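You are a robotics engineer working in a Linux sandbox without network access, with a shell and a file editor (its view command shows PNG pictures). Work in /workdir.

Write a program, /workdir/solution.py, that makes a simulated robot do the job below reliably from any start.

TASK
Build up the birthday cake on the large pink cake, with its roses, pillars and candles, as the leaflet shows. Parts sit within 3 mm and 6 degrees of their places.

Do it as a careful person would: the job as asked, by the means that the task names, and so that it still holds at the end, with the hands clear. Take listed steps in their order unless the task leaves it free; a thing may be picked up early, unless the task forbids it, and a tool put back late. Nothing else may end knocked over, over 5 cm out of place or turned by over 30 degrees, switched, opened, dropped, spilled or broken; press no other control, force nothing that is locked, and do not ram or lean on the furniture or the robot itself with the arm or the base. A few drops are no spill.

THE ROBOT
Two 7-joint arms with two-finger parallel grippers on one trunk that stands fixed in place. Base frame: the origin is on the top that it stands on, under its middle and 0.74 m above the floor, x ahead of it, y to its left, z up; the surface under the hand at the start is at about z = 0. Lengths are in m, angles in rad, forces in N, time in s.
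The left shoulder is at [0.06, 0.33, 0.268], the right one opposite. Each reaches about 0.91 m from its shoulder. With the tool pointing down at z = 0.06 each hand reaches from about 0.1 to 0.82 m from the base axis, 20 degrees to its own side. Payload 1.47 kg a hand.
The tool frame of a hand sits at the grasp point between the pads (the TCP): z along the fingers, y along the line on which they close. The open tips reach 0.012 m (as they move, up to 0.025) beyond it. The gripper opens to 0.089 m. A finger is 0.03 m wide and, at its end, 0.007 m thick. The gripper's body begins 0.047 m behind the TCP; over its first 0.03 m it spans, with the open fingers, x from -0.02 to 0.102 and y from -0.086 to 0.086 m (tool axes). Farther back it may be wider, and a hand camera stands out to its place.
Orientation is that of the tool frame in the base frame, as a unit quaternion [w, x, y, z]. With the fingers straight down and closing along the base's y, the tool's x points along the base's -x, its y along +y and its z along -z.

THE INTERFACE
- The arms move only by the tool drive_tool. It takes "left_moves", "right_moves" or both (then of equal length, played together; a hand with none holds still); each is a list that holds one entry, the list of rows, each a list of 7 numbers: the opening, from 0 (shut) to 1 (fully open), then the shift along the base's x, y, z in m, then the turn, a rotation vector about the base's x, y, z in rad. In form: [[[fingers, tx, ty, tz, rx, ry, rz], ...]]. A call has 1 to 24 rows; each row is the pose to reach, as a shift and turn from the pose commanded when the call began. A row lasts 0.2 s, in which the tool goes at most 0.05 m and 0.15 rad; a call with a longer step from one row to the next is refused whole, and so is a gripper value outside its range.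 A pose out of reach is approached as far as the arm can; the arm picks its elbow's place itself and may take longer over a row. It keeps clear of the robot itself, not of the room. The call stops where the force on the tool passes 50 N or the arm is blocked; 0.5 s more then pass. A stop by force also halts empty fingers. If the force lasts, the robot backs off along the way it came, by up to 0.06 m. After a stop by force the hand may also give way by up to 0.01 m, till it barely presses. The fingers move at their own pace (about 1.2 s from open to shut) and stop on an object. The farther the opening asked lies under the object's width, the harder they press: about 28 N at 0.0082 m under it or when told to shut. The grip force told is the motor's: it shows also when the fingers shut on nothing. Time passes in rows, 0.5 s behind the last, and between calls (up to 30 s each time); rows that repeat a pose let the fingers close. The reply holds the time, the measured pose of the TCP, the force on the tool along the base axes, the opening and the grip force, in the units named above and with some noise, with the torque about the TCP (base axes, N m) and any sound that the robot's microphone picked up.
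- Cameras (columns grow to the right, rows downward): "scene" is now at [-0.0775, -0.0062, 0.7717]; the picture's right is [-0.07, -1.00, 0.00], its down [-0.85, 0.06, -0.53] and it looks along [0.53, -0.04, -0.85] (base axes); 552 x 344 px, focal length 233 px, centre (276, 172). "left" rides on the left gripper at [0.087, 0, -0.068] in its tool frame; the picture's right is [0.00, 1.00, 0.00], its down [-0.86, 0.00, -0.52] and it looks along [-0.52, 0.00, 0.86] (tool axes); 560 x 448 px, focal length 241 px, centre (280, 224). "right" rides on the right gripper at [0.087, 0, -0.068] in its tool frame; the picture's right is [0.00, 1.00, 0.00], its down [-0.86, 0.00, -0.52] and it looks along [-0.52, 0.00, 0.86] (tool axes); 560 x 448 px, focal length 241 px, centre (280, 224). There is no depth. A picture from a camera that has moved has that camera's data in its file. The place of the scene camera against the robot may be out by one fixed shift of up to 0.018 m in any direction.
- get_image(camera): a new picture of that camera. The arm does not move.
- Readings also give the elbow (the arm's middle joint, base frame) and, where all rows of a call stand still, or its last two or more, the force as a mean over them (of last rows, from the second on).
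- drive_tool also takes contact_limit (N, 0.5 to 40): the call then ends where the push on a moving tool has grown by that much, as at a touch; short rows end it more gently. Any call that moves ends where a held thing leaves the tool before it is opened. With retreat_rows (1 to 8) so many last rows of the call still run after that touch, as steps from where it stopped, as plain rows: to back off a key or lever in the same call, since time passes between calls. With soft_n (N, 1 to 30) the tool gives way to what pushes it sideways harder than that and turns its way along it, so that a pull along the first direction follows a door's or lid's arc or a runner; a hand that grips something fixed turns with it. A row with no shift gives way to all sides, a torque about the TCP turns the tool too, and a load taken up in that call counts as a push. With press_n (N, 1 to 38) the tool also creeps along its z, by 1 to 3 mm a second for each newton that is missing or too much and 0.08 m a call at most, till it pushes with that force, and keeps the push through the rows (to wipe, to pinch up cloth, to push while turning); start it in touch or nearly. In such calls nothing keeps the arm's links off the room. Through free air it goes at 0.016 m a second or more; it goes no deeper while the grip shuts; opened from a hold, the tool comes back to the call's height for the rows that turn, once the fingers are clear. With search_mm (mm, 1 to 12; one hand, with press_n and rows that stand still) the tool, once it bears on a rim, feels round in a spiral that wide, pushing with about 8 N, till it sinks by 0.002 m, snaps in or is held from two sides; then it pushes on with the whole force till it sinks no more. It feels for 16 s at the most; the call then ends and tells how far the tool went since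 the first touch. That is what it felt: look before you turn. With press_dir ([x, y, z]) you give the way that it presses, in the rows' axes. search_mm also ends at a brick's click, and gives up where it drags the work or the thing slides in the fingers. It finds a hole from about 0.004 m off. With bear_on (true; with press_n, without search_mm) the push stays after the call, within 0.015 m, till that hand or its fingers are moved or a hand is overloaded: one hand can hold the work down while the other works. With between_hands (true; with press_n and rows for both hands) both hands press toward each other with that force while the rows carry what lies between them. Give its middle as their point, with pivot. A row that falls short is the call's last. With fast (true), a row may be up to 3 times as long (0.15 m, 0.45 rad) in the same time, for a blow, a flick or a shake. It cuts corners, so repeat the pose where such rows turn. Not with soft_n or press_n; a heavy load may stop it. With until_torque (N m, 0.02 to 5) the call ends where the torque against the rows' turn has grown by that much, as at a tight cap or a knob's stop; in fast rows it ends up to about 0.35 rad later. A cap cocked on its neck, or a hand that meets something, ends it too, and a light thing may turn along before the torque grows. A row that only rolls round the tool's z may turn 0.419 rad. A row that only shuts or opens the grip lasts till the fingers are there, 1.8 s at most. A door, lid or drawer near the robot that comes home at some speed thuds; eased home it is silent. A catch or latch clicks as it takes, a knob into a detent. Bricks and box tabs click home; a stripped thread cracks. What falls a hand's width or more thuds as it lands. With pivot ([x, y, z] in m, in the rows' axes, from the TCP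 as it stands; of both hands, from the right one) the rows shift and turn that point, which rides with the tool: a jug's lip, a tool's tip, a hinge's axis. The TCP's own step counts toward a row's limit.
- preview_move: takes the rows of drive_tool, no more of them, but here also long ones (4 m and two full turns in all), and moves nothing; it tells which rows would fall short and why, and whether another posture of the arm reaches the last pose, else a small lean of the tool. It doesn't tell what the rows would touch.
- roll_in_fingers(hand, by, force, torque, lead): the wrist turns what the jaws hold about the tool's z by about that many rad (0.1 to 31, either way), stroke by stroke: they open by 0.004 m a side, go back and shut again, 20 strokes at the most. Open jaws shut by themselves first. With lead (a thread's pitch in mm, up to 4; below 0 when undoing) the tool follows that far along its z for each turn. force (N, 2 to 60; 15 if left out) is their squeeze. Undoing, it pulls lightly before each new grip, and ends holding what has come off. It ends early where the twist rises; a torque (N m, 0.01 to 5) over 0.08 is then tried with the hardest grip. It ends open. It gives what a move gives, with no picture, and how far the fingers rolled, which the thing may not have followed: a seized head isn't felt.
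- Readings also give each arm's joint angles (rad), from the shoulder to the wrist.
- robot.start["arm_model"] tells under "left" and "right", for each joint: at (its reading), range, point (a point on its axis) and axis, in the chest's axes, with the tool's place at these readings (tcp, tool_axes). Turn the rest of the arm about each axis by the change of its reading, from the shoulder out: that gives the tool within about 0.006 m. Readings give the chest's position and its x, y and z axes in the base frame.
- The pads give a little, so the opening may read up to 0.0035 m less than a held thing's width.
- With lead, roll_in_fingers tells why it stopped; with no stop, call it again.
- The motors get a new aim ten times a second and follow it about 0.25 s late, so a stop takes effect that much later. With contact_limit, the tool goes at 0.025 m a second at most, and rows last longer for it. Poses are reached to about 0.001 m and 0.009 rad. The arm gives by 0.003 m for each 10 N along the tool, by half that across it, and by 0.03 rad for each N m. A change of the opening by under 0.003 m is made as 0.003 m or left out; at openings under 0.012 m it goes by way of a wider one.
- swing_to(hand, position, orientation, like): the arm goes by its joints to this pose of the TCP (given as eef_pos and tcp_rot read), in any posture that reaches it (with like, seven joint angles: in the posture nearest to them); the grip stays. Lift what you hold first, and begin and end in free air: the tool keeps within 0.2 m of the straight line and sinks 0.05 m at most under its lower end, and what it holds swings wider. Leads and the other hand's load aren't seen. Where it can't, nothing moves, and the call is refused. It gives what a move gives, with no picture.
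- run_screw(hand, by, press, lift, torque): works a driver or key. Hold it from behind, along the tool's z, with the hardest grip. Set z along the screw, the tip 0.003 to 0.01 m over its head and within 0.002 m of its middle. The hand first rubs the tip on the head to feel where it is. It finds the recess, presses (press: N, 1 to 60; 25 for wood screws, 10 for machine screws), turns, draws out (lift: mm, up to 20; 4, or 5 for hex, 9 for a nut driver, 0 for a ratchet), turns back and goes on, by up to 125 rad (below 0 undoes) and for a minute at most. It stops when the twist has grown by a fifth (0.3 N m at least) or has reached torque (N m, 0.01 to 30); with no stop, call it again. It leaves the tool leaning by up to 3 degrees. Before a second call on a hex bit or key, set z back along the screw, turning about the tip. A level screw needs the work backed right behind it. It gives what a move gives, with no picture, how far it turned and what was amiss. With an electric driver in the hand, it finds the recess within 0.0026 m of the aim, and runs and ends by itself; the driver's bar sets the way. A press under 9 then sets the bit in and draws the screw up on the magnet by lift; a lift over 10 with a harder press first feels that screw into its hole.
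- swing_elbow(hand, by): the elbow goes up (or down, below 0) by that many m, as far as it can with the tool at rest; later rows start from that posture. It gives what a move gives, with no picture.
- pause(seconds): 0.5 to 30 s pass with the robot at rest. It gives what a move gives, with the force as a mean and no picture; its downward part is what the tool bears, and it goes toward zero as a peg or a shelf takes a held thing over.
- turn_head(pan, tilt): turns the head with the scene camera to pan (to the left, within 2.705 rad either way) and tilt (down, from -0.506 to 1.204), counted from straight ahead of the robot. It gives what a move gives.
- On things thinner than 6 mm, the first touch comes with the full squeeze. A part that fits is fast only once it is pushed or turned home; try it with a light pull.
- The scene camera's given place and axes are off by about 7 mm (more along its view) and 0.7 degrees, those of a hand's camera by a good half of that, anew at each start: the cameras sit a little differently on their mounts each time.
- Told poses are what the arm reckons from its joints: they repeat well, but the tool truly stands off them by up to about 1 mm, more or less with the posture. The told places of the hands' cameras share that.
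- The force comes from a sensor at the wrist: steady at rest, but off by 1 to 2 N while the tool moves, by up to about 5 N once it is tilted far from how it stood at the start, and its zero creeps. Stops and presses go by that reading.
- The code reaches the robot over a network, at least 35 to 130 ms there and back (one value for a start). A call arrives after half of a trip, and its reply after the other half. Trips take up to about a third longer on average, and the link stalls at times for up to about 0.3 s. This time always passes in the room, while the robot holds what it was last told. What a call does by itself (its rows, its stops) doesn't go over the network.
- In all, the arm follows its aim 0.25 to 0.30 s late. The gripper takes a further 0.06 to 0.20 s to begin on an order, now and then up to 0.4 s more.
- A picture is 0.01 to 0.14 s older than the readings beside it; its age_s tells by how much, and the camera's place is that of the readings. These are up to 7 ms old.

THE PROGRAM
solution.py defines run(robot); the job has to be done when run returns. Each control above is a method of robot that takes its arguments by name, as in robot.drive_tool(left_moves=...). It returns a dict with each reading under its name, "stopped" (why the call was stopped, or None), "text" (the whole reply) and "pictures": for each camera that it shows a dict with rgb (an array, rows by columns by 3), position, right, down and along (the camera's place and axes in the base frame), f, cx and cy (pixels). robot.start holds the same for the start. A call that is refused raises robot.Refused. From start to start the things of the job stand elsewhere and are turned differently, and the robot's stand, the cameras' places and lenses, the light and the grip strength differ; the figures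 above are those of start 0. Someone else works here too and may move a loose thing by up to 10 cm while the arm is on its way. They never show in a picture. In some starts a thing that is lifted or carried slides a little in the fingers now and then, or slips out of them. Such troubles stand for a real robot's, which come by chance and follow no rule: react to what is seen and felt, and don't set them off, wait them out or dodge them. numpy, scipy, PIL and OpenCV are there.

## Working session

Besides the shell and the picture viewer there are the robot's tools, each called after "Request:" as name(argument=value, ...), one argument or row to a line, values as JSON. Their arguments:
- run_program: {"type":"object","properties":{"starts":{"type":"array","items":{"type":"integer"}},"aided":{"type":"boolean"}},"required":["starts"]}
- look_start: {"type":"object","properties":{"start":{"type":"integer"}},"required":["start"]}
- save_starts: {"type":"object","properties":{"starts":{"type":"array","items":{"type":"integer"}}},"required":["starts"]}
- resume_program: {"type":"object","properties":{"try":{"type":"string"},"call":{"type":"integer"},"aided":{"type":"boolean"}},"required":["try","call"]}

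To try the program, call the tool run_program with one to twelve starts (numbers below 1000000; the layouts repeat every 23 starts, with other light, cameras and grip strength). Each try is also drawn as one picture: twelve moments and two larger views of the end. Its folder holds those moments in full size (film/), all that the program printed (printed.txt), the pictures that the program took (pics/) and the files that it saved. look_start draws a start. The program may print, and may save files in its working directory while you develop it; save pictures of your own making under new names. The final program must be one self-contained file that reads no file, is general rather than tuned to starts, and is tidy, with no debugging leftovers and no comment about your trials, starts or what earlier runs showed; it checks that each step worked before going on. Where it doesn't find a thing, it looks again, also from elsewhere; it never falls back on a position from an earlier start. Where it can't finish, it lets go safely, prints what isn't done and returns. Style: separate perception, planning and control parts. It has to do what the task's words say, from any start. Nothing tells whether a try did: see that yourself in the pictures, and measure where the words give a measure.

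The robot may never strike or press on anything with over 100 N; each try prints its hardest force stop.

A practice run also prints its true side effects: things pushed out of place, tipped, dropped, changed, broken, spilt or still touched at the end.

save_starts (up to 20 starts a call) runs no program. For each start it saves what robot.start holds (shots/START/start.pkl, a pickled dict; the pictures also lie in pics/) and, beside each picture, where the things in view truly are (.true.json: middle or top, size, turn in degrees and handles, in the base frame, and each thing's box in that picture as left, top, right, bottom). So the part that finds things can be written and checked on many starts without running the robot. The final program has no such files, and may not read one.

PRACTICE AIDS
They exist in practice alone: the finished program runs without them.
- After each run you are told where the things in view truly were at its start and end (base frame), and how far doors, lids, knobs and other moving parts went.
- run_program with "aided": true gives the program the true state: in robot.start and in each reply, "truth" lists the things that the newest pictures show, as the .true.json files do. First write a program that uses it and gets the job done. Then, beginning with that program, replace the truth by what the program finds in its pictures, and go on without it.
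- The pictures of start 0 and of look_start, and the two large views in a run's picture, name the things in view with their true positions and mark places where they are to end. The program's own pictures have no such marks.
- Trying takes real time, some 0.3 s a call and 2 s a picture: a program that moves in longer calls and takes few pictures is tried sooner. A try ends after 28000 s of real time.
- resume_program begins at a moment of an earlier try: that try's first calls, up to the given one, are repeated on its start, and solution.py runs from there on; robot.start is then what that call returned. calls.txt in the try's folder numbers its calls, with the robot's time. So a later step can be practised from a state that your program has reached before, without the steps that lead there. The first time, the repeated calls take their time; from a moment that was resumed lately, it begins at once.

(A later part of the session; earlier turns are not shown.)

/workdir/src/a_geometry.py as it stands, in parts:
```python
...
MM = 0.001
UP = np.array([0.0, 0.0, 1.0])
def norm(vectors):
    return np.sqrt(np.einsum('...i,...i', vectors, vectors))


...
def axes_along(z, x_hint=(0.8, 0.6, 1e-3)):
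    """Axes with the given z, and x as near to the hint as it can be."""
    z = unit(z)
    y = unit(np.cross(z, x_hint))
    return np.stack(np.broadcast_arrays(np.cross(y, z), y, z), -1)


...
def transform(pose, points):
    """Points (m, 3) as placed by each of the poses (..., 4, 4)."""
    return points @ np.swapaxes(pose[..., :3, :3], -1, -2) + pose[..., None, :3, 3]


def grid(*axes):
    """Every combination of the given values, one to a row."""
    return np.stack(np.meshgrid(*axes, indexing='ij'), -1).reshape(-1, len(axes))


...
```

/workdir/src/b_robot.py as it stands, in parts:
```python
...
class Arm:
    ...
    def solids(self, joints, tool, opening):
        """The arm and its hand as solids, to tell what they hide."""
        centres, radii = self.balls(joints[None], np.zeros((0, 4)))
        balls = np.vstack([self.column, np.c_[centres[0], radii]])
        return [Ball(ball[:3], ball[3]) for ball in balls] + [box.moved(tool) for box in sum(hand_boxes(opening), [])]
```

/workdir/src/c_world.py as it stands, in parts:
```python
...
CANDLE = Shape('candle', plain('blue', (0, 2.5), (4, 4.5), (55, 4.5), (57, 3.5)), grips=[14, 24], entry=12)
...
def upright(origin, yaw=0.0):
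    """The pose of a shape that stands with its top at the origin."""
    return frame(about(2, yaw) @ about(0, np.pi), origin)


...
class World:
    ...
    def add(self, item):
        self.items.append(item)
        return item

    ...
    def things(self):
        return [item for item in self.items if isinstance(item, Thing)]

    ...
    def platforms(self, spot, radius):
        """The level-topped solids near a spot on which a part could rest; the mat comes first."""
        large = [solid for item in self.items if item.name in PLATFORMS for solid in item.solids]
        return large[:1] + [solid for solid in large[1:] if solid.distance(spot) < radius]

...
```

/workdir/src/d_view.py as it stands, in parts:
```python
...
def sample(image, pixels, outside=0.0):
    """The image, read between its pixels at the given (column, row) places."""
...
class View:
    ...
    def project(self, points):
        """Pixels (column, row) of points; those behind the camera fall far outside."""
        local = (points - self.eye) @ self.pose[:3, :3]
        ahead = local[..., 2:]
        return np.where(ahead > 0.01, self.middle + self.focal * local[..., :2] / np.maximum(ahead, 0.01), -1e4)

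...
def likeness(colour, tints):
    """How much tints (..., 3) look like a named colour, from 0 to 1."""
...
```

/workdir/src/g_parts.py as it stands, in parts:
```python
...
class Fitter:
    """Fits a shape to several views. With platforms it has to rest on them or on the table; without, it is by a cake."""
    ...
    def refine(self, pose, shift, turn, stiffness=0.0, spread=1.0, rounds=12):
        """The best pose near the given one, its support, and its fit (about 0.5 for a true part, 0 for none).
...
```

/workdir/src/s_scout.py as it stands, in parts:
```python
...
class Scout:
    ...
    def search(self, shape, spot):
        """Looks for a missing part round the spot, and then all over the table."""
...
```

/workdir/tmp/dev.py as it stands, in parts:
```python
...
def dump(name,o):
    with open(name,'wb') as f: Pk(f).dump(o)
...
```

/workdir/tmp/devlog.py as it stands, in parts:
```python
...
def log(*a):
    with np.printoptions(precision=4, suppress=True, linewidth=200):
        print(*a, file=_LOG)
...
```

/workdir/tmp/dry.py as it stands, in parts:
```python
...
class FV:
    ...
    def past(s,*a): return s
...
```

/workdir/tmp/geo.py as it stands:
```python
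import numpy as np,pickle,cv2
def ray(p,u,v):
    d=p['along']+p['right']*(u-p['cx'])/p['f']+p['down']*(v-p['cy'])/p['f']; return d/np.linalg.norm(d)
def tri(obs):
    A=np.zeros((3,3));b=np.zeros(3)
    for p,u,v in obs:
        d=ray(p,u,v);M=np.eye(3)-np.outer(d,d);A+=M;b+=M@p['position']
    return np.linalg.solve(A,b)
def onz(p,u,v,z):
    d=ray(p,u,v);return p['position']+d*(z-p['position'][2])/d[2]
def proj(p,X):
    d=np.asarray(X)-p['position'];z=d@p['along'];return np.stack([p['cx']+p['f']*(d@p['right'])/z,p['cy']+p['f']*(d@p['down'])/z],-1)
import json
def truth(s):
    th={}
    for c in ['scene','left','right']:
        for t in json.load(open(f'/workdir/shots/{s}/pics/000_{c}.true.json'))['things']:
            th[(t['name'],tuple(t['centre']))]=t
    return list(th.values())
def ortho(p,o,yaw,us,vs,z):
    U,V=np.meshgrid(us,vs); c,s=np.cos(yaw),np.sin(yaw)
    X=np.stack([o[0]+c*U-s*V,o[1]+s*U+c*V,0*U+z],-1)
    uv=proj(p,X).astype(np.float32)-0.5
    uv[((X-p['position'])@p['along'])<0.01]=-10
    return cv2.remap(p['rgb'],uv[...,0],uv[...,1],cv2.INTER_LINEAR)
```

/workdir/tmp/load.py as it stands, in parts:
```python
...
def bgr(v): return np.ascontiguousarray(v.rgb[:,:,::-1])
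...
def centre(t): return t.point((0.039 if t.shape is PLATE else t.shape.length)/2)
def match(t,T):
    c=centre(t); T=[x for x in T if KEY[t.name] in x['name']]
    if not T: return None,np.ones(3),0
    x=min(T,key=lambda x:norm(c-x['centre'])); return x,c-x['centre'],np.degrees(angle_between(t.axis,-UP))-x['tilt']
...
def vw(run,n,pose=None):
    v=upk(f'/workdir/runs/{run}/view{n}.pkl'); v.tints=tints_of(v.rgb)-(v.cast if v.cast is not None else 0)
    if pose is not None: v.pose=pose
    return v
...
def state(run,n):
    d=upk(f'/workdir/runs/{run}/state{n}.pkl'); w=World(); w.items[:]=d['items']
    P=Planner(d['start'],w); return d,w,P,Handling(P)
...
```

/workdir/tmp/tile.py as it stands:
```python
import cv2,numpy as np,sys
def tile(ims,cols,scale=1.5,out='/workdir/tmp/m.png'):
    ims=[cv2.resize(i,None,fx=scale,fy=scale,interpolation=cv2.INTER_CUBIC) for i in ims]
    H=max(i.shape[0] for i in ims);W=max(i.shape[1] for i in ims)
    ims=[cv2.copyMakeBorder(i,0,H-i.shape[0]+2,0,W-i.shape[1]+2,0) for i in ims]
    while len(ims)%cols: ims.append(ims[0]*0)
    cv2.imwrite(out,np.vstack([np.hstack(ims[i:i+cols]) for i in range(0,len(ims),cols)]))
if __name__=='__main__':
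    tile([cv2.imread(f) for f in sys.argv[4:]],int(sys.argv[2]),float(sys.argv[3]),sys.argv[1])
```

```bash
cd /workdir && cat src/c_world.py | sed -n '20,261p'
```

```text
        holes = np.array(holes, float).reshape(-1, 3) * MM
        self.holes, self.bores = holes * [1, 1, 0], holes[:, 2]

    def radius_at(self, depths):
        return np.interp(depths, self.depths, self.radii, 0, 0)

    def reversed(self, pose):
        """The pose turned end for end."""
        return pose @ frame(about(0, np.pi), UP * 2 * self.middle)

    def balls(self, pose):
        """Balls (x, y, z, radius) that roughly fill the body at a pose."""
        found = []
        for start, end, radius, _ in self.sections():
            size = min(radius, 9 * MM)
            across = np.linspace(size - radius, radius - size, int(np.ceil(radius / size * 1.5 - 0.5)))
            centres = grid(across, across, np.linspace(start, end, 2 + int((end - start) / size)))
            centres = centres[norm(centres[:, :2]) < radius - size / 2]
            found.append(np.c_[transform(pose, centres), np.full(len(centres), size)])
        return np.vstack(found)

    def sections(self):
        """Cylinders (from, to, radius, colour) that cover the body."""
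        found = []
        for i in np.flatnonzero(np.diff(self.depths) > 0):
            start, end, radius = self.depths[i], self.depths[i + 1], self.radii[i:i + 2].max()
            if found and abs(found[-1][2] - radius) < 1.3 * MM:
                start, radius = found[-1][0], max(radius, found.pop()[2])
            found.append((start, end, radius, self.colours[i]))
        return found


def rose(colour):
    head = [(0, 2.5), (1, 5), (3.2, 7.7), (6.6, 11), (14, 11), (17, 8.2)]
    stem = [(17, 2.9), (34, 2.9), (37, 1.7)]
    return Shape(colour + ' rose', [(*row, colour) for row in head] + [(*row, 'white') for row in stem],
                 grips=[10, 29], entry=20)


def plain(colour, *profile):
    return [(*row, colour) for row in profile]


def ring_of_holes(count, radius, first, bore):
    return [(*(radius * direction(np.radians(first + 360 * i / count)))[:2], bore) for i in range(count)]


ROSES = {colour: rose(colour) for colour in ('red', 'yellow')}
PILLAR = Shape('pillar', plain('white', (0, 11.3), (5, 11.3), (12, 8.6), (45, 8.6), (46, 11.3), (50, 11.3),
                               (50, 4.8), (66, 4.8), (72, 1.8)), grips=[3, 22, 33, 48, 61], entry=22)
HOLDER = Shape('holder', plain('gold', (0, 8.3), (14.5, 7.7), (15, 3), (31, 3), (33, 2)), grips=[7, 26], entry=18)
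CANDLE = Shape('candle', plain('blue', (0, 2.5), (4, 4.5), (55, 4.5), (57, 3.5)), grips=[14, 24], entry=12)
PLATE = Shape('plate', plain('white', (0, 3), (3, 6), (25, 6), (25, 55.5), (30, 55.5)), grips=[9, 14], entry=9, feet=9)
FOOT = Shape('foot', plain('white', (0, 5), (5, 4.6), (9, 2.5)))
BIG_CAKE = Shape('large cake', plain('pink', (0, 97), (73, 97)) + plain('gold', (73, 115), (77, 115)),
                 ring_of_holes(6, 75, 0, 3.7) + ring_of_holes(4, 40, 45, 5.6))
SMALL_CAKE = Shape('small cake', plain('white', (0, 53), (51, 53)) + plain('gold', (51, 72), (55, 72)),
                   ring_of_holes(4, 30, 45, 3.7), entry=25)

# The grey board, seen from below. Its racks are (x of each hole, y, height above the table, bore).
MAT_HALF = np.array([0.42, 0.15, 0.005])
MAT_TOP = 2 * MAT_HALF[2]
RACKS = [(range(-375, -264, 55), 110, 32, 3.7), (range(-375, -264, 55), 50, 32, 3.7),
         (range(-365, -199, 55), -110, 34, 5.6), (range(170, 306, 45), 55, 30, 3.7),
         (range(215, 366, 50), 115, 26, 5.0)]
BOARD = Shape('board', plain('grey', (0, 1), (32, 1)), [(x, y, bore) for xs, y, _, bore in RACKS[:4] for x in xs])
STAND_PLACE, STAND_RADIUS, STAND_TOP = np.array([0.29, -0.06, 0]), 36 * MM, 38 * MM

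# The leaflet: a sheet on a stand. It leans back by the first angle, or by the second if it lies on its back.
SHEET_HALF = np.array([0, 0.21, 0.1485])
SHEET_LEANS = np.radians([26.8, 50.7])

FEET = BIG_CAKE.holes[6:] + UP * PLATE.length
PLATFORMS = ('board', BIG_CAKE.name, PLATE.name, SMALL_CAKE.name)


def upright(origin, yaw=0.0):
    """The pose of a shape that stands with its top at the origin."""
    return frame(about(2, yaw) @ about(0, np.pi), origin)


class Obstacle:
    """Anything that the arms keep clear of."""

    def __init__(self, name, solids, colour=None):
        self.name, self.colour = name, colour
        self.fill(solids)

    def solids_of(self, *colours):
        return self.solids if self.colour in colours else []

    def fill(self, solids):
        self.solids = solids
        self.centre = np.mean([solid.centre for solid in solids], 0)
        self.reach = max(norm(solid.centre - self.centre) + solid.reach for solid in solids)
        self.summit = max(99 - solid.distance(solid.centre * [1, 1, 0] + 99 * UP) for solid in solids)

    def distance(self, points):
        return np.min([solid.distance(points) for solid in self.solids], 0)


class Thing(Obstacle):
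    """A thing of the job, with its shape and its pose."""

    def __init__(self, shape, pose):
        self.name, self.shape = shape.name, shape
        self.place(pose)

    def place(self, pose):
        self.pose, self.top, self.axis = pose, pose[:3, 3], pose[:3, 2]
        self.middle = self.point(self.shape.middle)
        self.fill([Cylinder(self.point(a), self.axis, b - a, r) for a, b, r, _ in self.shape.sections()])

    def point(self, depth):
        return self.top + self.axis * depth

    def solids_of(self, *colours):
        return [solid for solid, section in zip(self.solids, self.shape.sections()) if section[3] in colours]

    def holes(self):
        return transform(self.pose, self.shape.holes)


class Seat:
    """The place of a part: its top lies `height` above the top of the host, over one of its holes or its middle."""

    def __init__(self, shape, host, hole, height):
        self.shape, self.host, self.hole, self.part = shape, host, hole, None
        self.place = frame(origin=(0 if hole is None else host.shape.holes[hole]) - UP * height * MM)

    @property
    def pose(self):
        return self.host.pose @ self.place

    @property
    def mouth(self):
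        """Where the part's lowest end goes in."""
        return self.pose[:3, 3] - UP * (self.shape.length + self.shape.feet - self.shape.entry)


def seats_of(cake, small):
    """The seats of all parts, in the leaflet's steps."""
    return [[Seat(ROSES[('red', 'yellow')[hole % 2]], cake, hole, 17) for hole in range(6)],
            [Seat(PILLAR, cake, hole, 50) for hole in range(6, 10)],
            [Seat(PLATE, cake, None, 80)],
            [Seat(SMALL_CAKE, cake, None, 110)],
            [Seat(HOLDER, small, hole, 15) for hole in range(4)],
            [Seat(CANDLE, small, hole, 60) for hole in range(4)]]


def board_at(pose):
    """The board with its racks and the small cake's stand."""
    table = BOARD.length
    blocks = [((0, 0, table - MAT_HALF[2]), MAT_HALF)]
    for xs, y, height, _ in RACKS:
        blocks.append((np.array([np.mean(xs), y, table / MM - height / 2]) * MM,
                       np.array([np.ptp(xs) / 2 + 18, 14.5, height / 2]) * MM))
    foot = transform(pose, STAND_PLACE[None])[0] * [1, 1, 0]
    solids = [Box(pose @ frame(origin=centre), half) for centre, half in blocks]
    return Obstacle('board', solids + [Cylinder(foot, UP, STAND_TOP, STAND_RADIUS)])


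def leaflet_at(sheet):
    """The leaflet with the stand behind it; the sheet's pose lies in its middle, with x the way it faces."""
    ridge = transform(sheet, SHEET_HALF[None] * [0, 0, 1])[0]
    back = -unit(sheet[:3, 0] * [1, 1, 0])
    heel = ridge * [1, 1, 0] + back * 0.06
    rear = frame(axes_along(ridge - heel, back), (ridge + heel) / 2)
    return Obstacle('leaflet', [Box(sheet @ frame(origin=(-3 * MM, 0, 0)), SHEET_HALF + 4 * MM),
                                Box(rear @ frame(origin=(-0.03, 0, -0.02)), (0.03, 0.17, ridge[2] / 2 - 0.02)),
                                Box(frame(axes_along(UP, back), heel - back * 0.09), (0.095, 0.21, 6 * MM))], 'white')


def level_under(points, platforms):
    """The height of the highest platform over or under each point; the table is at 0."""
    level = np.zeros(points.shape[:-1])
    for solid in platforms:
        within = solid.distance(points * [1, 1, 0] + solid.centre * UP) < 0
        level = np.maximum(level, within * (solid.centre[2] + np.ravel(solid.half)[-1]))
    return level


# Where the leaflet may stand, till it has been found: out on the table, or in front of the robot.
UNSEEN = [Obstacle('far', [Box(frame(origin=(0.73, 0, 0)), (0.5, 1.2, 0.27))]),
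          Obstacle('near', [Box(frame(origin=(0.25, -0.04, 0)), (0.12, 0.21, 0.27))])]


class World:
    """What is known to stand on the table."""

    ROOM = 30 * MM

    def __init__(self):
        self.items = []
        self.reset()

    def reset(self):
        self.items[:] = [Obstacle('head post', HEAD_POST), *UNSEEN]

    def add(self, item):
        self.items.append(item)
        return item

    def without(self, item):
        other = copy.copy(self)
        other.items = [kept for kept in self.items if kept is not item]
        return other

    def things(self):
        return [item for item in self.items if isinstance(item, Thing)]

    def solids(self, ignore=()):
        return [solid for item in self.items if item not in ignore for solid in item.solids]

    def platforms(self, spot, radius):
        """The level-topped solids near a spot on which a part could rest; the mat comes first."""
        large = [solid for item in self.items if item.name in PLATFORMS for solid in item.solids]
        return large[:1] + [solid for solid in large[1:] if solid.distance(spot) < radius]

    def mat(self):
        return next(item for item in self.items if item.name == 'board').solids[0]

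    def room(self, points, ignore):
        """How far each point is from all that stands on the table or the mat."""
        mat = self.mat()
        return np.min([solid.distance(points) for solid in self.solids(ignore) if solid is not mat], 0)

    def clearance(self, centres, radii, ignore=()):
        """The least gap, up to ROOM, between each set of balls (n, m, 3) and the world."""
        points, radii = centres.reshape(-1, 3), np.broadcast_to(radii, centres.shape[:2]).ravel()
        gaps = np.minimum(points[:, 2] - np.minimum(radii, 0.06), self.ROOM)
        bottoms = points[:, 2] - radii - self.ROOM
        for item in self.items:
            if item in ignore:
                continue
            low = np.flatnonzero(bottoms < item.summit)
            near = low[norm(points[low] - item.centre) < item.reach + self.ROOM + radii[low]]
            if len(near):
                gaps[near] = np.minimum(gaps[near], item.distance(points[near]) - radii[near])
        return gaps.reshape(centres.shape[:2]).min(1)
```

```bash
cd /workdir && cat > tmp/t61.py <<'EOF'
exec(open('/workdir/tmp/load.py').read())
run='022_start32'
d,w,P,H=state(run,836)
b=[i for i in w.items if i.name=='board'][0]
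def boxes(im,v):
    for s in b.solids[1:6]:
        C=transform(s.pose,grid([-1,1],[-1,1],[-1,1])*s.half); p=v.project(C)
        for i in range(8):
            for j in (1,2,4):
                if not i&j and p[i,0]>-5000 and p[i|j,0]>-5000: cv2.line(im,tuple(p[i].astype(int)),tuple(p[i|j].astype(int)),(0,255,0),1)
ims=[]
for n in (840,843,851):
    v=vw(run,n); im=bgr(v).copy(); boxes(im,v); ims.append(im)
cv2.imwrite('/workdir/tmp/m.png',np.hstack(ims))
print(b.solids[0].pose)
import json
T=json.load(open(glob.glob('/workdir/runs/'+run+'/*start*.json')[0])) if glob.glob('/workdir/runs/'+run+'/*start*.json') else None
print(os.listdir if 0 else [f for f in __import__('os').listdir('/workdir/runs/'+run) if not f.endswith('.pkl')])
EOF
OMP_NUM_THREADS=1 python tmp/t61.py
```

```text
[[-0.7083  0.7059  0.      0.4633]
 [ 0.7059  0.7083  0.     -0.0315]
 [-0.      0.     -1.      0.005 ]
 [ 0.      0.      0.      1.    ]]
['log.txt', 'film', 'calls.txt', 'solution.py', 'printed.txt', 'pics', 'film.png']
```

View /workdir/tmp/m.png

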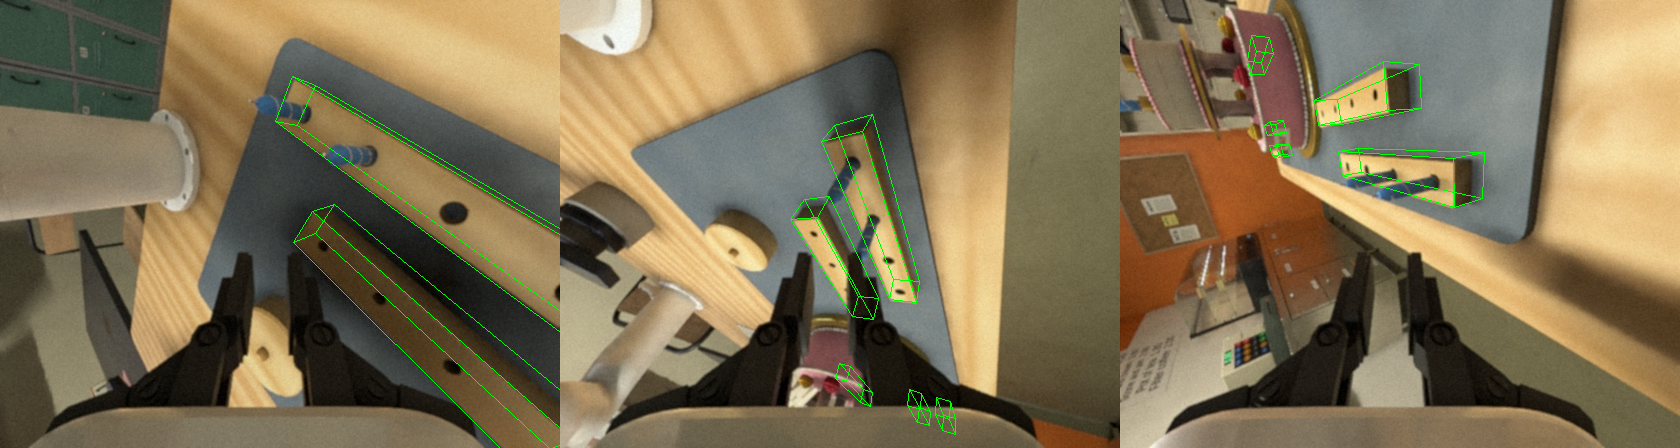

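```bash
cd /workdir && cat > tmp/t62.py <<'EOF'
import re,glob,collections,sys
import numpy as np
for f in sorted(glob.glob(f'/workdir/runs/{sys.argv[1]}_start*/log.txt')):
    cur=None; R=collections.defaultdict(list); cal=''
    for l in open(f):
        if l.startswith('* inspect'): cur=l.split()[2]; R[cur].append([])
        elif l.startswith('* found') and cur:
            m=re.search(r'\[(.*?)\]',l); v=m.group(1).split()
            R[cur][-1].append(float(v[0]) if v else -1)
        elif l.startswith('* ->') or l.startswith('!!'): cur=None
        if 'calib' in l or 'mount' in l and l.startswith('*'): cal+=l.strip()[:100]
    print(f.split('/')[-2][9:],' | '.join(k[0]+' '+' '.join('/'.join('%d'%(100*x) for x in e) for e in v) for k,v in R.items()),cal[:150])
EOF
python tmp/t62.py 022; head -c 1500 runs/022_start32/log.txt | head -3; grep -E '^\* ' runs/022_start32/log.txt | head -20 | cut -c1-170
```

```text
23 r 69 63 57 | y 56 57 55 | p 49 48 47 30 | p 50 | h 51 57 70 48 62 72 | c 43 49 44 46 * calib 0.99 at [ 0.456 -0.016  0.048] err [ 0.3 -0.1 -0.8] tilt 0/0
24 r 67 74 67 63 | y 63 60 63 | p 52 53 35 33 | p 51 | h 53 56 46 56 | c 32 38 32 33 * calib 1.0 at [ 0.463 -0.022  0.047] err [ 0.3 -1.  -1.8] tilt 0/0
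25 r 69 62 59 73 71 | y 61 56 55 | p 55 46 57 40 46 47 | p 54 | h 62 63 63 57 | c 38 39 41 34 * calib 1.0 at [0.461 0.155 0.049] err [-0.6  0.1 -0.1] tilt 0/0
26 r 67 65 67 | y 60 56 55 | p 56 48 51 32 | p 54 | h 60 56 53 55 | c 26/27/27 26/26/23 26/27/27 30 * calib 1.0 at [ 0.463 -0.032  0.049] err [ 0.2 -0.3 -0.5] tilt 0/0
29 r 71 72 62 63 | y 59 61 63 | p 47 51 40 46 | p 52 | h 64 60 50 60 59 | c 31 25/27/32 23/24/30 23/25/24 * calib 1.0 at [0.519 0.191 0.048] err [-0.1  0.8 -0.8] tilt 0/0
30 r 65 63 62 | y 61 59 62 | p 44 38 50 38 | p 51 | h 69 64 60 59 56 54 | c 31 32 37 33 * calib 1.0 at [ 0.466 -0.032  0.047] err [ 0.3 -0.4 -1.5] tilt 0/0
32 r 60 59 62 | y 70 60 55 59 59 | p 56 49 42 54 52 44 | p 53 | h 39 48 45 53 | c 26/24/19 25/25/22 22/18/16 21/21/21 * calib 1.0 at [ 0.463 -0.032  0.048] err [ 0.3  0.5 -0.6] tilt 0/0
34 r 65 65 61 | y 62 61 61 | p 47 47 43 49 48 46 | p 57 | h 60 64 67 60 | c 37 33 33 38 * calib 1.0 at [0.502 0.143 0.048] err [-0.1 -0.5 -0.6] tilt 0/0
35 y 66 65 57 | r 68 60 64 | p 49 40 -100 42 49 49 50 | p 55 | h 59 62 55 59 | c 31 36 38 35 * calib 1.0 at [ 0.451 -0.032  0.049] err [ 0.1 -0.  -0.4] tilt 0/0
36 y 57 64 63 65 | r 63 66 66 | p 46 50 53 47 47 | p 56 | h 63 65 57 56 | c 34 38 38 36 * calib 1.0 at [ 0.428 -0.054  0.048] err [-0.   0.7 -1. ] tilt 0/0
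39 y 56 61 59 73 73 65 | r 69 62 61 | p 51 56 50 48 36 | p 55 | h 59 63 60 56 | c 38 40 33 35 * calib 1.0 at [ 0.463 -0.032  0.048] err [-0.2  0.4 -0.6] tilt 0/0
41 y 61 67 56 55 | r 59 64 59 | p 47 40 41 44 52 46 51 | p 56 | h 66 70 66 57 64 56 | c 37 40 39 41 * calib 1.0 at [0.5   0.041 0.048] err [-0.2  0.2 -0.6] tilt 0/0
* mat 0.49
   #1 swing_to rt=12 cpu=1.6 t=5.2  right err=[-0.2  0.2 -0.4] dq=0.14 p=[0.5513, -0.1767, 0.3052] F=[0.1, 0.0, -0.3] w=0.0888 q=[0.15, -0.09, 0.13, 2.0, 0.05, 0.96, -0.06]
   #2 pause rt=15 cpu=0.0 t=6.3 seconds=0.5
* mat 0.49
* calib 1.0 at [ 0.463 -0.032  0.048] err [ 0.3  0.5 -0.6] tilt 0/0
* leaflet [ 0.4259 -0.4845  0.1325] [0.7826 0.4292 0.4509] 0.34 []
* leaflet [ 0.4264 -0.4842  0.1325] [0.7838 0.4271 0.4509] 0.39 []
* found plate [0.66 0.31 0.27 0.16]
* found red rose [0.68 0.61 0.45]
* found yellow rose [0.67 0.63 0.6  0.09 0.05 0.05 0.05]
* found candle [0.21 0.18 0.17 0.15]
* found pillar [ 0.58  0.57  0.55  0.47  0.19  0.16 -0.02]
* found holder [ 0.41  0.39  0.32  0.31 -0.04 -0.07 -0.35]
* found candle [ 0.15 -0.06]
* found candle [0.19]
* inspect red rose at [ 0.627 -0.239  0.029] err [-0.3  0.2 -0. ] tilt 0/0
* found red rose [0.6]
*   -> at [ 0.627 -0.238  0.029] err [-0.5  1.   0. ] tilt 0/0 [76, 79]
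* plan red rose r b0 t0 w37 c0.3 > r b0 t0 w31 c1.4
* check at [ 0.627 -0.238  0.029] err [-0.5  0.8  0. ] tilt 0/0 83
* offset right 93 [-0.4 -0.2  0.1] 0.57 2.55 d=0.16 el=57
* offset left 96 [ 0.5 -0.3 -0.1] 0.35 2.88 d=0.18 el=31
* held at [ 0.535 -0.012  0.125] err [ 0.1 -0.2  0.5] tilt 0/0 fit 0.67 moved [ 0.  -0.9 -0.3] 0.6
```

```bash
cd /workdir && cat src/f_cakes.py src/h_marks.py
```

```text
# ======================================================================================
# Perception: the cakes, their holes, and where the cameras sit on the hands
# ======================================================================================

def circle(count):
    return direction(np.linspace(0, 2 * np.pi, count, endpoint=False))


def find_pink_disc(views, area):
    """The middle of the large cake's top to within a centimetre, or None; `area` is the mat's pose."""
    step = 5 * MM
    along, across = np.arange(-0.55, 0.55, step), np.arange(-0.3, 0.3, step)
    cells = transform(area, grid(along, across, [BIG_CAKE.length])).reshape(len(along), -1, 3)
    pink = pooled(views, [likeness('pink', view.tints) for view in views], cells)
    disc = cv2.getStructuringElement(cv2.MORPH_ELLIPSE, (int(2 * BIG_CAKE.radii[0] / step),) * 2)
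    score = cv2.filter2D(pink, -1, disc / disc.sum(), borderType=cv2.BORDER_CONSTANT)
    return cells.reshape(-1, 3)[score.argmax()] if score.max() > 0.3 else None


def dark_spots(view, pose, half):
    """A map, a millimetre to the cell, of small dark spots in the plane of a cake's top."""
    across = np.arange(-half, half + 1) * MM
    cells = transform(pose, grid(across, across, [0])).reshape(len(across), -1, 3)
    green = sample(view.rgb[..., 1].astype(np.float32), view.project(cells))
    spot = cv2.GaussianBlur(green, (0, 0), 1.8)
    around = cv2.morphologyEx(spot, cv2.MORPH_CLOSE, cv2.getStructuringElement(cv2.MORPH_ELLIPSE, (17, 17)))
    seen = cv2.erode(view.sees(cells).astype(np.uint8), np.ones((7, 7)))
    return cv2.GaussianBlur(np.minimum(1 - spot / (around + 1), 0.5) * seen, (0, 0), 1.2)


def match_holes(views, shape, pose, span, turns):
    """The pose within `span` and the turns at which the shape's holes best lie on dark spots, and the fit."""
    reach, radius = int(span / MM), int(norm(shape.holes).max() / MM) + 3
    half, size = reach + radius, 2 * reach + 1
    spots = np.mean([dark_spots(view, pose, half) for view in views], 0)
    best = (-1.0, pose)
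    for turn in turns:
        corners = np.round(shape.holes[:, :2] @ about(2, turn)[:2, :2].T / MM).astype(int) + radius
        score = np.mean([spots[i:i + size, j:j + size] for i, j in corners], 0)
        if score.max() > best[0]:
            shift = (np.array(np.unravel_index(score.argmax(), score.shape)) - reach) * MM
            best = (score.max(), pose @ frame(about(2, turn), (*shift, 0)))
    return best[1], best[0]


def spot_holes(view, shape, pose, span=2.5 * MM):
    """Where each hole's rim truly shows near its expected place (n, 3), and whether it shows clearly."""
    shifts = grid(*[np.linspace(-span, span, 21)] * 2, [0])
    rim = circle(24)
    green = view.rgb[..., 1].astype(np.float32)
    places, clear = [], []
    for hole, bore in zip(shape.holes, shape.bores):
        width = max(0.6 * MM, 0.7 * norm(view.eye - pose[:3, 3]) / view.focal)
        rings = transform(pose, hole + shifts[:, None] + np.array([bore - width, bore + width])[:, None, None, None] * rim)
        inner, outer = sample(green, view.project(rings))
        score = np.sqrt(np.clip(1 - inner / (outer + 1), 0, 0.6)).mean(1)
        weight = np.maximum(score - 0.85 * score.max(), 0) + 1e-9
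        shift = weight @ shifts / weight.sum()
        places.append(transform(pose, (hole + shift)[None])[0])
        seen = view.sees(rings[1, score.argmax()]).mean()
        clear.append(score.max() > 0.38 and seen > 0.85 and np.abs(shift).max() < 0.85 * span)
    return np.array(places), np.array(clear)


def first_hole_is_red(views, pose):
    """Whether the red rings lie round the large cake's even holes, and the yellow ones round the odd."""
    rings = transform(pose, BIG_CAKE.holes[:6, None] + 7.3 * MM * circle(20))
    blue = pooled(views, [view.tints[..., 2] for view in views], rings).mean(1)
    return blue[::2].sum() > blue[1::2].sum()


def nudge(values):
    """A small motion from a shift and a rotation vector."""
    return frame(rotation(values[3:]), values[:3])


def calibrate(views, top):
    """Finds the large cake's pose and both cameras' mounts together, from the holes seen in the views.

    Returns the pose, the mounts and the share of the sightings that agree with them.
    """
    start, fit = max((match_holes([view], BIG_CAKE, upright(top), 25 * MM, np.radians(np.arange(0, 180, 1.5)))
                      for view in views), key=lambda found: found[1])
    sightings = []
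    for view in views:
        pose, fit = match_holes([view], BIG_CAKE, start, 25 * MM, np.radians(np.arange(-3, 3.1, 0.75)))
        places, clear = spot_holes(view, BIG_CAKE, pose)
        if clear.sum() >= 5:
            sightings.append((view, BIG_CAKE.holes[clear], view.rays(view.project(places[clear])) @ view.pose[:3, :3]))

    def unpack(values):
        mounts = {hand: MOUNT @ nudge(values[6 * i:6 * i + 6]) for i, hand in enumerate(HANDS)}
        return start @ frame(about(2, values[15]), values[12:15]), mounts

    def errors(values):
        pose, mounts = unpack(values)
        found = [values[:12] / np.tile([3 * MM] * 3 + [0.012] * 3, 2), values[14:15] / (0.3 * MM)]
        for view, holes, rays in sightings:
            local = transform(inverse(view.tool @ mounts[view.hand]) @ pose, holes)
            found.append((local - rays * norm(local)[:, None]).ravel() / (0.7 * MM))
        return np.concatenate(found)

    fitted = optimize.least_squares(errors, np.zeros(16), loss='soft_l1', x_scale=1e-3)
    agreeing = norm(fitted.fun[13:].reshape(-1, 3)) < 2.5
    counts = [sum(view.hand == hand for view, _, _ in sightings) for hand in HANDS]
    return *unpack(fitted.x), agreeing.mean() if min(counts) >= 3 else 0.0


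# ======================================================================================
# Perception: a part over its seat
# ======================================================================================

class Landmarks:
    """The free holes of a cake and the parts on it; those near the focus count most."""

    def __init__(self, cake, holes, parts, focus):
        self.centres, self.bores = cake.holes()[holes], cake.shape.bores[holes]
        self.top, self.parts, self.focus = cake.top, parts, focus

    def weight(self, point):
        return 1 / (1 + (norm(point - self.focus) / 0.045) ** 2)

    def evidence(self, view, motions):
        """How well the view bears out each motion (n, 4, 4) of the cake, and how much of the marks it shows."""
        total, shown = np.zeros(len(motions)), 0.0
        width = max(0.6 * MM, 0.9 * norm(view.eye - self.focus) / view.focal)
        for centre, bore in zip(self.centres, self.bores):
            rings = centre + np.array([bore - width, bore + width])[:, None, None] * circle(24)
            seen = view.sees(transform(motions, rings[1])) * self.weight(centre) / 24
            inner, outer = (sample(view.tints, view.project(transform(motions, ring)))[..., 0] for ring in rings)
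            total += (np.sqrt(np.clip(1 - np.exp(inner - outer), 0, 0.6)) * seen).sum(1) - 0.15 * seen.sum(1)
            shown += seen.sum(1).mean()
        for part in self.parts:
            poses, weight = motions @ part.pose, 0.4 * self.weight(part.middle)
            support, seen = outline_of(part.shape).evidence(view, poses[:, :3, 3], poses[:, :3, 2], 1.0)
            total, shown = total + weight * support, shown + weight * seen.mean()
        return total, shown

    def offset(self, view, span=5 * MM):
        """How far, across the line of sight, the marks show from where they should; the fit; and how much shows."""
        across, shift = axes_along(self.focus - view.eye)[:, :2], np.zeros(3)
        for half in (span, 1.2 * MM):
            shifts = shift + grid(*[np.linspace(-half, half, 13)] * 2) @ across.T
            total, shown = self.evidence(view, frame(origin=shifts))
            weights = np.maximum(total - total.max() + 0.08 * abs(total.max()), 0) + 1e-12
            shift = shifts[total.argmax()] if half == span else weights @ shifts / weights.sum()
        return shift, total.max() / (shown + 0.1), shown

    def motion(self, views, span, turn, rise, random):
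        """The motion of the cake, by about that shift, turn and rise at most, that the views bear out best; and the fit."""
        def motions(values):
            return frame(about(2, values[..., 3]), self.top + values[..., :3]) @ frame(origin=-self.top)

        def score(values):
            return sum(self.evidence(view, motions(values))[0] for view in views)

        steps = np.array([2.5 * MM, 2.5 * MM, 3 * MM, 3 * MM / norm(self.centres - self.top).max(initial=0.075)])
        counts = np.floor(np.array([span, span, rise, turn]) / steps)
        tries = grid(*(np.arange(-count, count + 1) for count in counts)) * steps
        best = tries[np.concatenate([score(some) for some in np.array_split(tries, 1 + len(tries) // 2000)]).argmax()]
        values, total = search(score, best, steps * [0.5, 0.5, 0.5 if rise else 1e-4, 0.5], random, 7, 60)
        return motions(values), total / (0.1 + sum(self.evidence(view, motions(values[None]))[1] for view in views))


def common_shift(views, offsets, focus):
    """The level shift of a cake that best explains the offsets seen in the views."""
    across = np.vstack([axes_along(focus - view.eye)[:, :2].T for view in views])
    seen = np.sum(across * np.repeat(offsets, 2, 0), 1)
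    return np.r_[np.linalg.solve(across[:, :2].T @ across[:, :2] + 0.05 * np.eye(2), across[:, :2].T @ seen), 0]


def fit_held(shape, views, pose, tool, random, trust):
    """The pose of a part in a hand. It is taken to have slid only if that fits better by `trust`.

    A pillar, whose ends look much alike, is also tried the other way round.
    """
    fitter, across = Fitter(shape, views, random), tool[:3, 1]
    pad = transform(tool, UP[None] * (finger_reach(0.02) - 8 * MM))[0]
    pad = pose[:3, 3] + pose[:3, 2] * np.clip((pad - pose[:3, 3]) @ pose[:3, 2], 0, shape.length)
    tight, loose = np.array([[0.8 * MM, 0.5 * MM, 0.8 * MM, 0.02, 0.012], [5.5 * MM, 0.7 * MM, 5.5 * MM, 0.27, 0.02]])

    def unpack(values):
        turns = rotation(values[:, 3:] @ [across, np.cross(across, pose[:3, 2])])
        return pad + turns @ (pose[:3, 3] - pad) + values[:, :3] @ tool[:3, :3].T, turns @ pose[:3, 2]

    def score(values, scale, spread=1.0):
        return fitter.support(*unpack(values), spread)[0] - 0.01 * norm(values / scale) ** 2

    shifts = np.arange(-5, 6) * 2 * MM
    slides = grid(shifts, [0], shifts, np.radians(np.arange(-40, 41, 4)), [0])
    kept = search(functools.partial(score, scale=tight), np.zeros(5), tight, random, 8)
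    slid = search(functools.partial(score, scale=loose), slides[score(slides, loose, 1.6).argmax()], 1.4 * tight, random, 10)
    tops, axes = unpack((slid if slid[1] > kept[1] + trust else kept)[0][None])
    found = frame(axes_along(axes[0], pose[:3, 0]), tops[0])
    if shape is PILLAR:
        other, support, _ = fitter.refine(shape.reversed(found), 1.5 * MM, 0.02, 0.02)
        if support > max(slid[1], kept[1]) + 0.1:
            return other
    return found


def height_over_seat(views, seat):
    """How far a part that stands in a seat is from home, and the fit."""
    heights = np.arange(-3 * MM, seat.shape.entry, 0.25 * MM)
    tops = seat.pose[:3, 3] + np.outer(heights, UP)
    total, seen = Fitter(seat.shape, views, None).support(tops, np.tile(-UP, (len(tops), 1)))
    fits = ndimage.gaussian_filter1d(total / (seen + 0.25), 1.5)
    return heights[fits.argmax()], fits.max()


def turn_to_feet(views, plate):
    """The pose of a held plate, turned about its axis so that its feet lie where they show from the side; and the fit."""
    turns, total, seen = np.radians(np.arange(-45, 45, 0.5)), 0, 0.5
    feet = transform(plate @ frame(about(2, turns)), FEET).reshape(-1, 3)
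    for view in views:
        shifts = grid(np.arange(-6, 7) * 0.7 * MM, np.arange(-6, 7) * MM) @ axes_along(plate[:3, 3] - view.eye, plate[:3, 2])[:, [1, 0]].T
        body = outline_of(PLATE).evidence(view, plate[:3, 3] + shifts, np.tile(plate[:3, 2], (len(shifts), 1)), 1.0)[0]
        likely = np.argsort(-body)[:12]
        found = np.array([outline_of(FOOT).evidence(view, feet + shift, np.tile(plate[:3, 2], (len(feet), 1)), 1.0, True)
                          for shift in shifts[likely]]).reshape(len(likely), 2, -1, 4).sum(3)
        total, seen = total + (found[:, 0] + body[likely, None] - body.max()).max(0), seen + found[:, 1].mean()
    fits = ndimage.gaussian_filter1d(total / seen, 1.5, mode='wrap')
    return plate @ frame(about(2, turns[fits.argmax()])), fits.max() - np.median(fits)
```

```bash
cd /workdir && cat > tmp/t63.py <<'EOF'
exec(open('/workdir/tmp/load.py').read())
import re,os
# gather candle inspections: (views, thing, world)
D=[]
for f in sorted(glob.glob('/workdir/runs/022_start*/log.txt')):
    run=f.split('/')[-2]; st=None; seen=set()
    for l in open(f):
        m=re.match(r'== STATE (\d+)',l)
        if m: st=int(m.group(1))
        m=re.match(r'\*\s+-> at \[(.*?)\].*\[([\d, ]+)\]$',l.strip())
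        if l.startswith('* inspect'): kind=l.split()[2]
        if m and kind=='candle':
            p=np.array(m.group(1).split(),float); ns=eval('['+m.group(2)+']')
            d,w,P,H=state(run,st)
            t=min([t for t in w.things() if t.shape is CANDLE],key=lambda t:norm(centre(t)-p))
            V=[vw(run,n).past(w.solids([t])) for n in ns]
            pose,s,fit=Fitter(CANDLE,V,P.random,w.platforms(t.middle,.08)).refine(upright(p+UP*0.0285),1.5*MM,0)
            D.append((run,ns,pose,fit,st))
pickle.dump(D,open('/workdir/tmp/cand.pkl','wb')); print(len(D),np.round([d[3] for d in D],2))
T=json.load(open(glob.glob('/workdir/shots/0/pics/*scene*true.json')[0]))
print([t for t in (T['things'] if isinstance(T,dict) else T) if 'twist' in t['name']][:1])
EOF
OMP_NUM_THREADS=1 python tmp/t63.py
```

```text
47 [0.43 0.49 0.44 0.46 0.32 0.38 0.32 0.33 0.38 0.39 0.41 0.34 0.27 0.23 0.27 0.3  0.32 0.33 0.27 0.24 0.31 0.32 0.37 0.33 0.19 0.22 0.21 0.36 0.33 0.31 0.38 0.31 0.36
 0.38 0.34 0.34 0.38 0.38 0.36 0.38 0.4  0.33 0.35 0.37 0.4  0.39 0.41]
[{'name': 'blue twist candle', 'centre': [0.392, 0.219, 0.039], 'size': [0.009, 0.009, 0.057], 'yaw': 134.0, 'tilt': 0, 'foot_top_z': [0.01, 0.067]}]
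```

```bash
cd /workdir && cat > tmp/t64.py <<'EOF'
exec(open('/workdir/tmp/load.py').read())
D=pickle.load(open('/workdir/tmp/cand.pkl','rb'))
# mean side profile of the candles, per run: tints across the axis, and a rectified picture
rows=[];seen=set()
for run,ns,pose,fit,st in D:
    if run in seen: continue
    seen.add(run); v=vw(run,ns[0]); ax=axes_along(pose[:3,2],v.eye-pose[:3,3])
    pts=pose[:3,3]+np.arange(-10,45,0.2)[:,None,None]*MM*pose[:3,2]+np.arange(-12,12,.2)[None,:,None]*MM*ax[:,1]
    im=sample(bgr(v),v.project(pts)).copy()
    for x in (60-22,60+22): im[50::6,x]=(255,0,255)
    t=sample(v.tints,v.project(pts))
    lk=(likeness('blue',t)*255).astype(np.uint8)
    rows.append(np.vstack([im,np.dstack([lk]*3)]))
    prof=np.median(t[90:200,::5],0); print(run[9:],'%.2f'%fit,'b-r',np.round(prof[6:19,2]-prof[6:19,1],2),'L',np.round(prof[[6,12,18],0],1))
cv2.imwrite('/workdir/tmp/m.png',np.hstack(rows))
EOF
OMP_NUM_THREADS=1 python tmp/t64.py
```

```text
23 0.43 b-r [-0.62 -0.34  0.27  0.55  0.61  0.63  0.65  0.66  0.66  0.62  0.43  0.15  0.02] L [4.6 4.4 4. ]
24 0.32 b-r [-0.06 -0.06  0.22  0.48  0.57  0.63  0.68  0.7   0.71  0.66  0.47  0.19  0.06] L [4.3 4.5 4.3]
25 0.38 b-r [-0.58 -0.46 -0.21  0.42  0.54  0.54  0.52  0.51  0.46  0.38  0.05 -0.13 -0.2 ] L [5.  4.  4.8]
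26 0.27 b-r [-0.26 -0.14  0.13  0.42  0.56  0.62  0.63  0.62  0.6   0.39 -0.11 -0.51 -0.69] L [4.1 4.1 4.4]
29 0.32 b-r [ 0.04  0.07  0.23  0.49  0.58  0.6   0.63  0.64  0.64  0.6   0.19 -0.29 -0.54] L [4.5 4.5 4.3]
30 0.31 b-r [-0.63 -0.47  0.11  0.49  0.62  0.67  0.72  0.74  0.76  0.75  0.55  0.21  0.05] L [4.6 4.4 4. ]
32 0.19 b-r [-0.65 -0.48 -0.05  0.36  0.52  0.57  0.58  0.63  0.61  0.54  0.32  0.15 -0.  ] L [4.6 4.4 3.8]
34 0.36 b-r [-0.09  0.02  0.19  0.58  0.68  0.71  0.73  0.72  0.73  0.67  0.25  0.06 -0.05] L [4.6 4.4 4.3]
35 0.31 b-r [-0.59 -0.38  0.05  0.44  0.58  0.64  0.68  0.72  0.73  0.68  0.3   0.09  0.01] L [4.9 4.5 3.9]
36 0.34 b-r [ 0.02  0.05  0.17  0.48  0.52  0.53  0.53  0.51  0.4   0.16 -0.33 -0.48 -0.48] L [4.9 4.2 5.1]
39 0.38 b-r [-0.66 -0.4   0.22  0.51  0.58  0.62  0.66  0.68  0.69  0.66  0.45  0.16  0.06] L [4.6 4.4 4.2]
41 0.37 b-r [-0.46 -0.34  0.14  0.59  0.63  0.64  0.65  0.62  0.51  0.39 -0.15 -0.47 -0.55] L [5.4 4.3 5.2]
```

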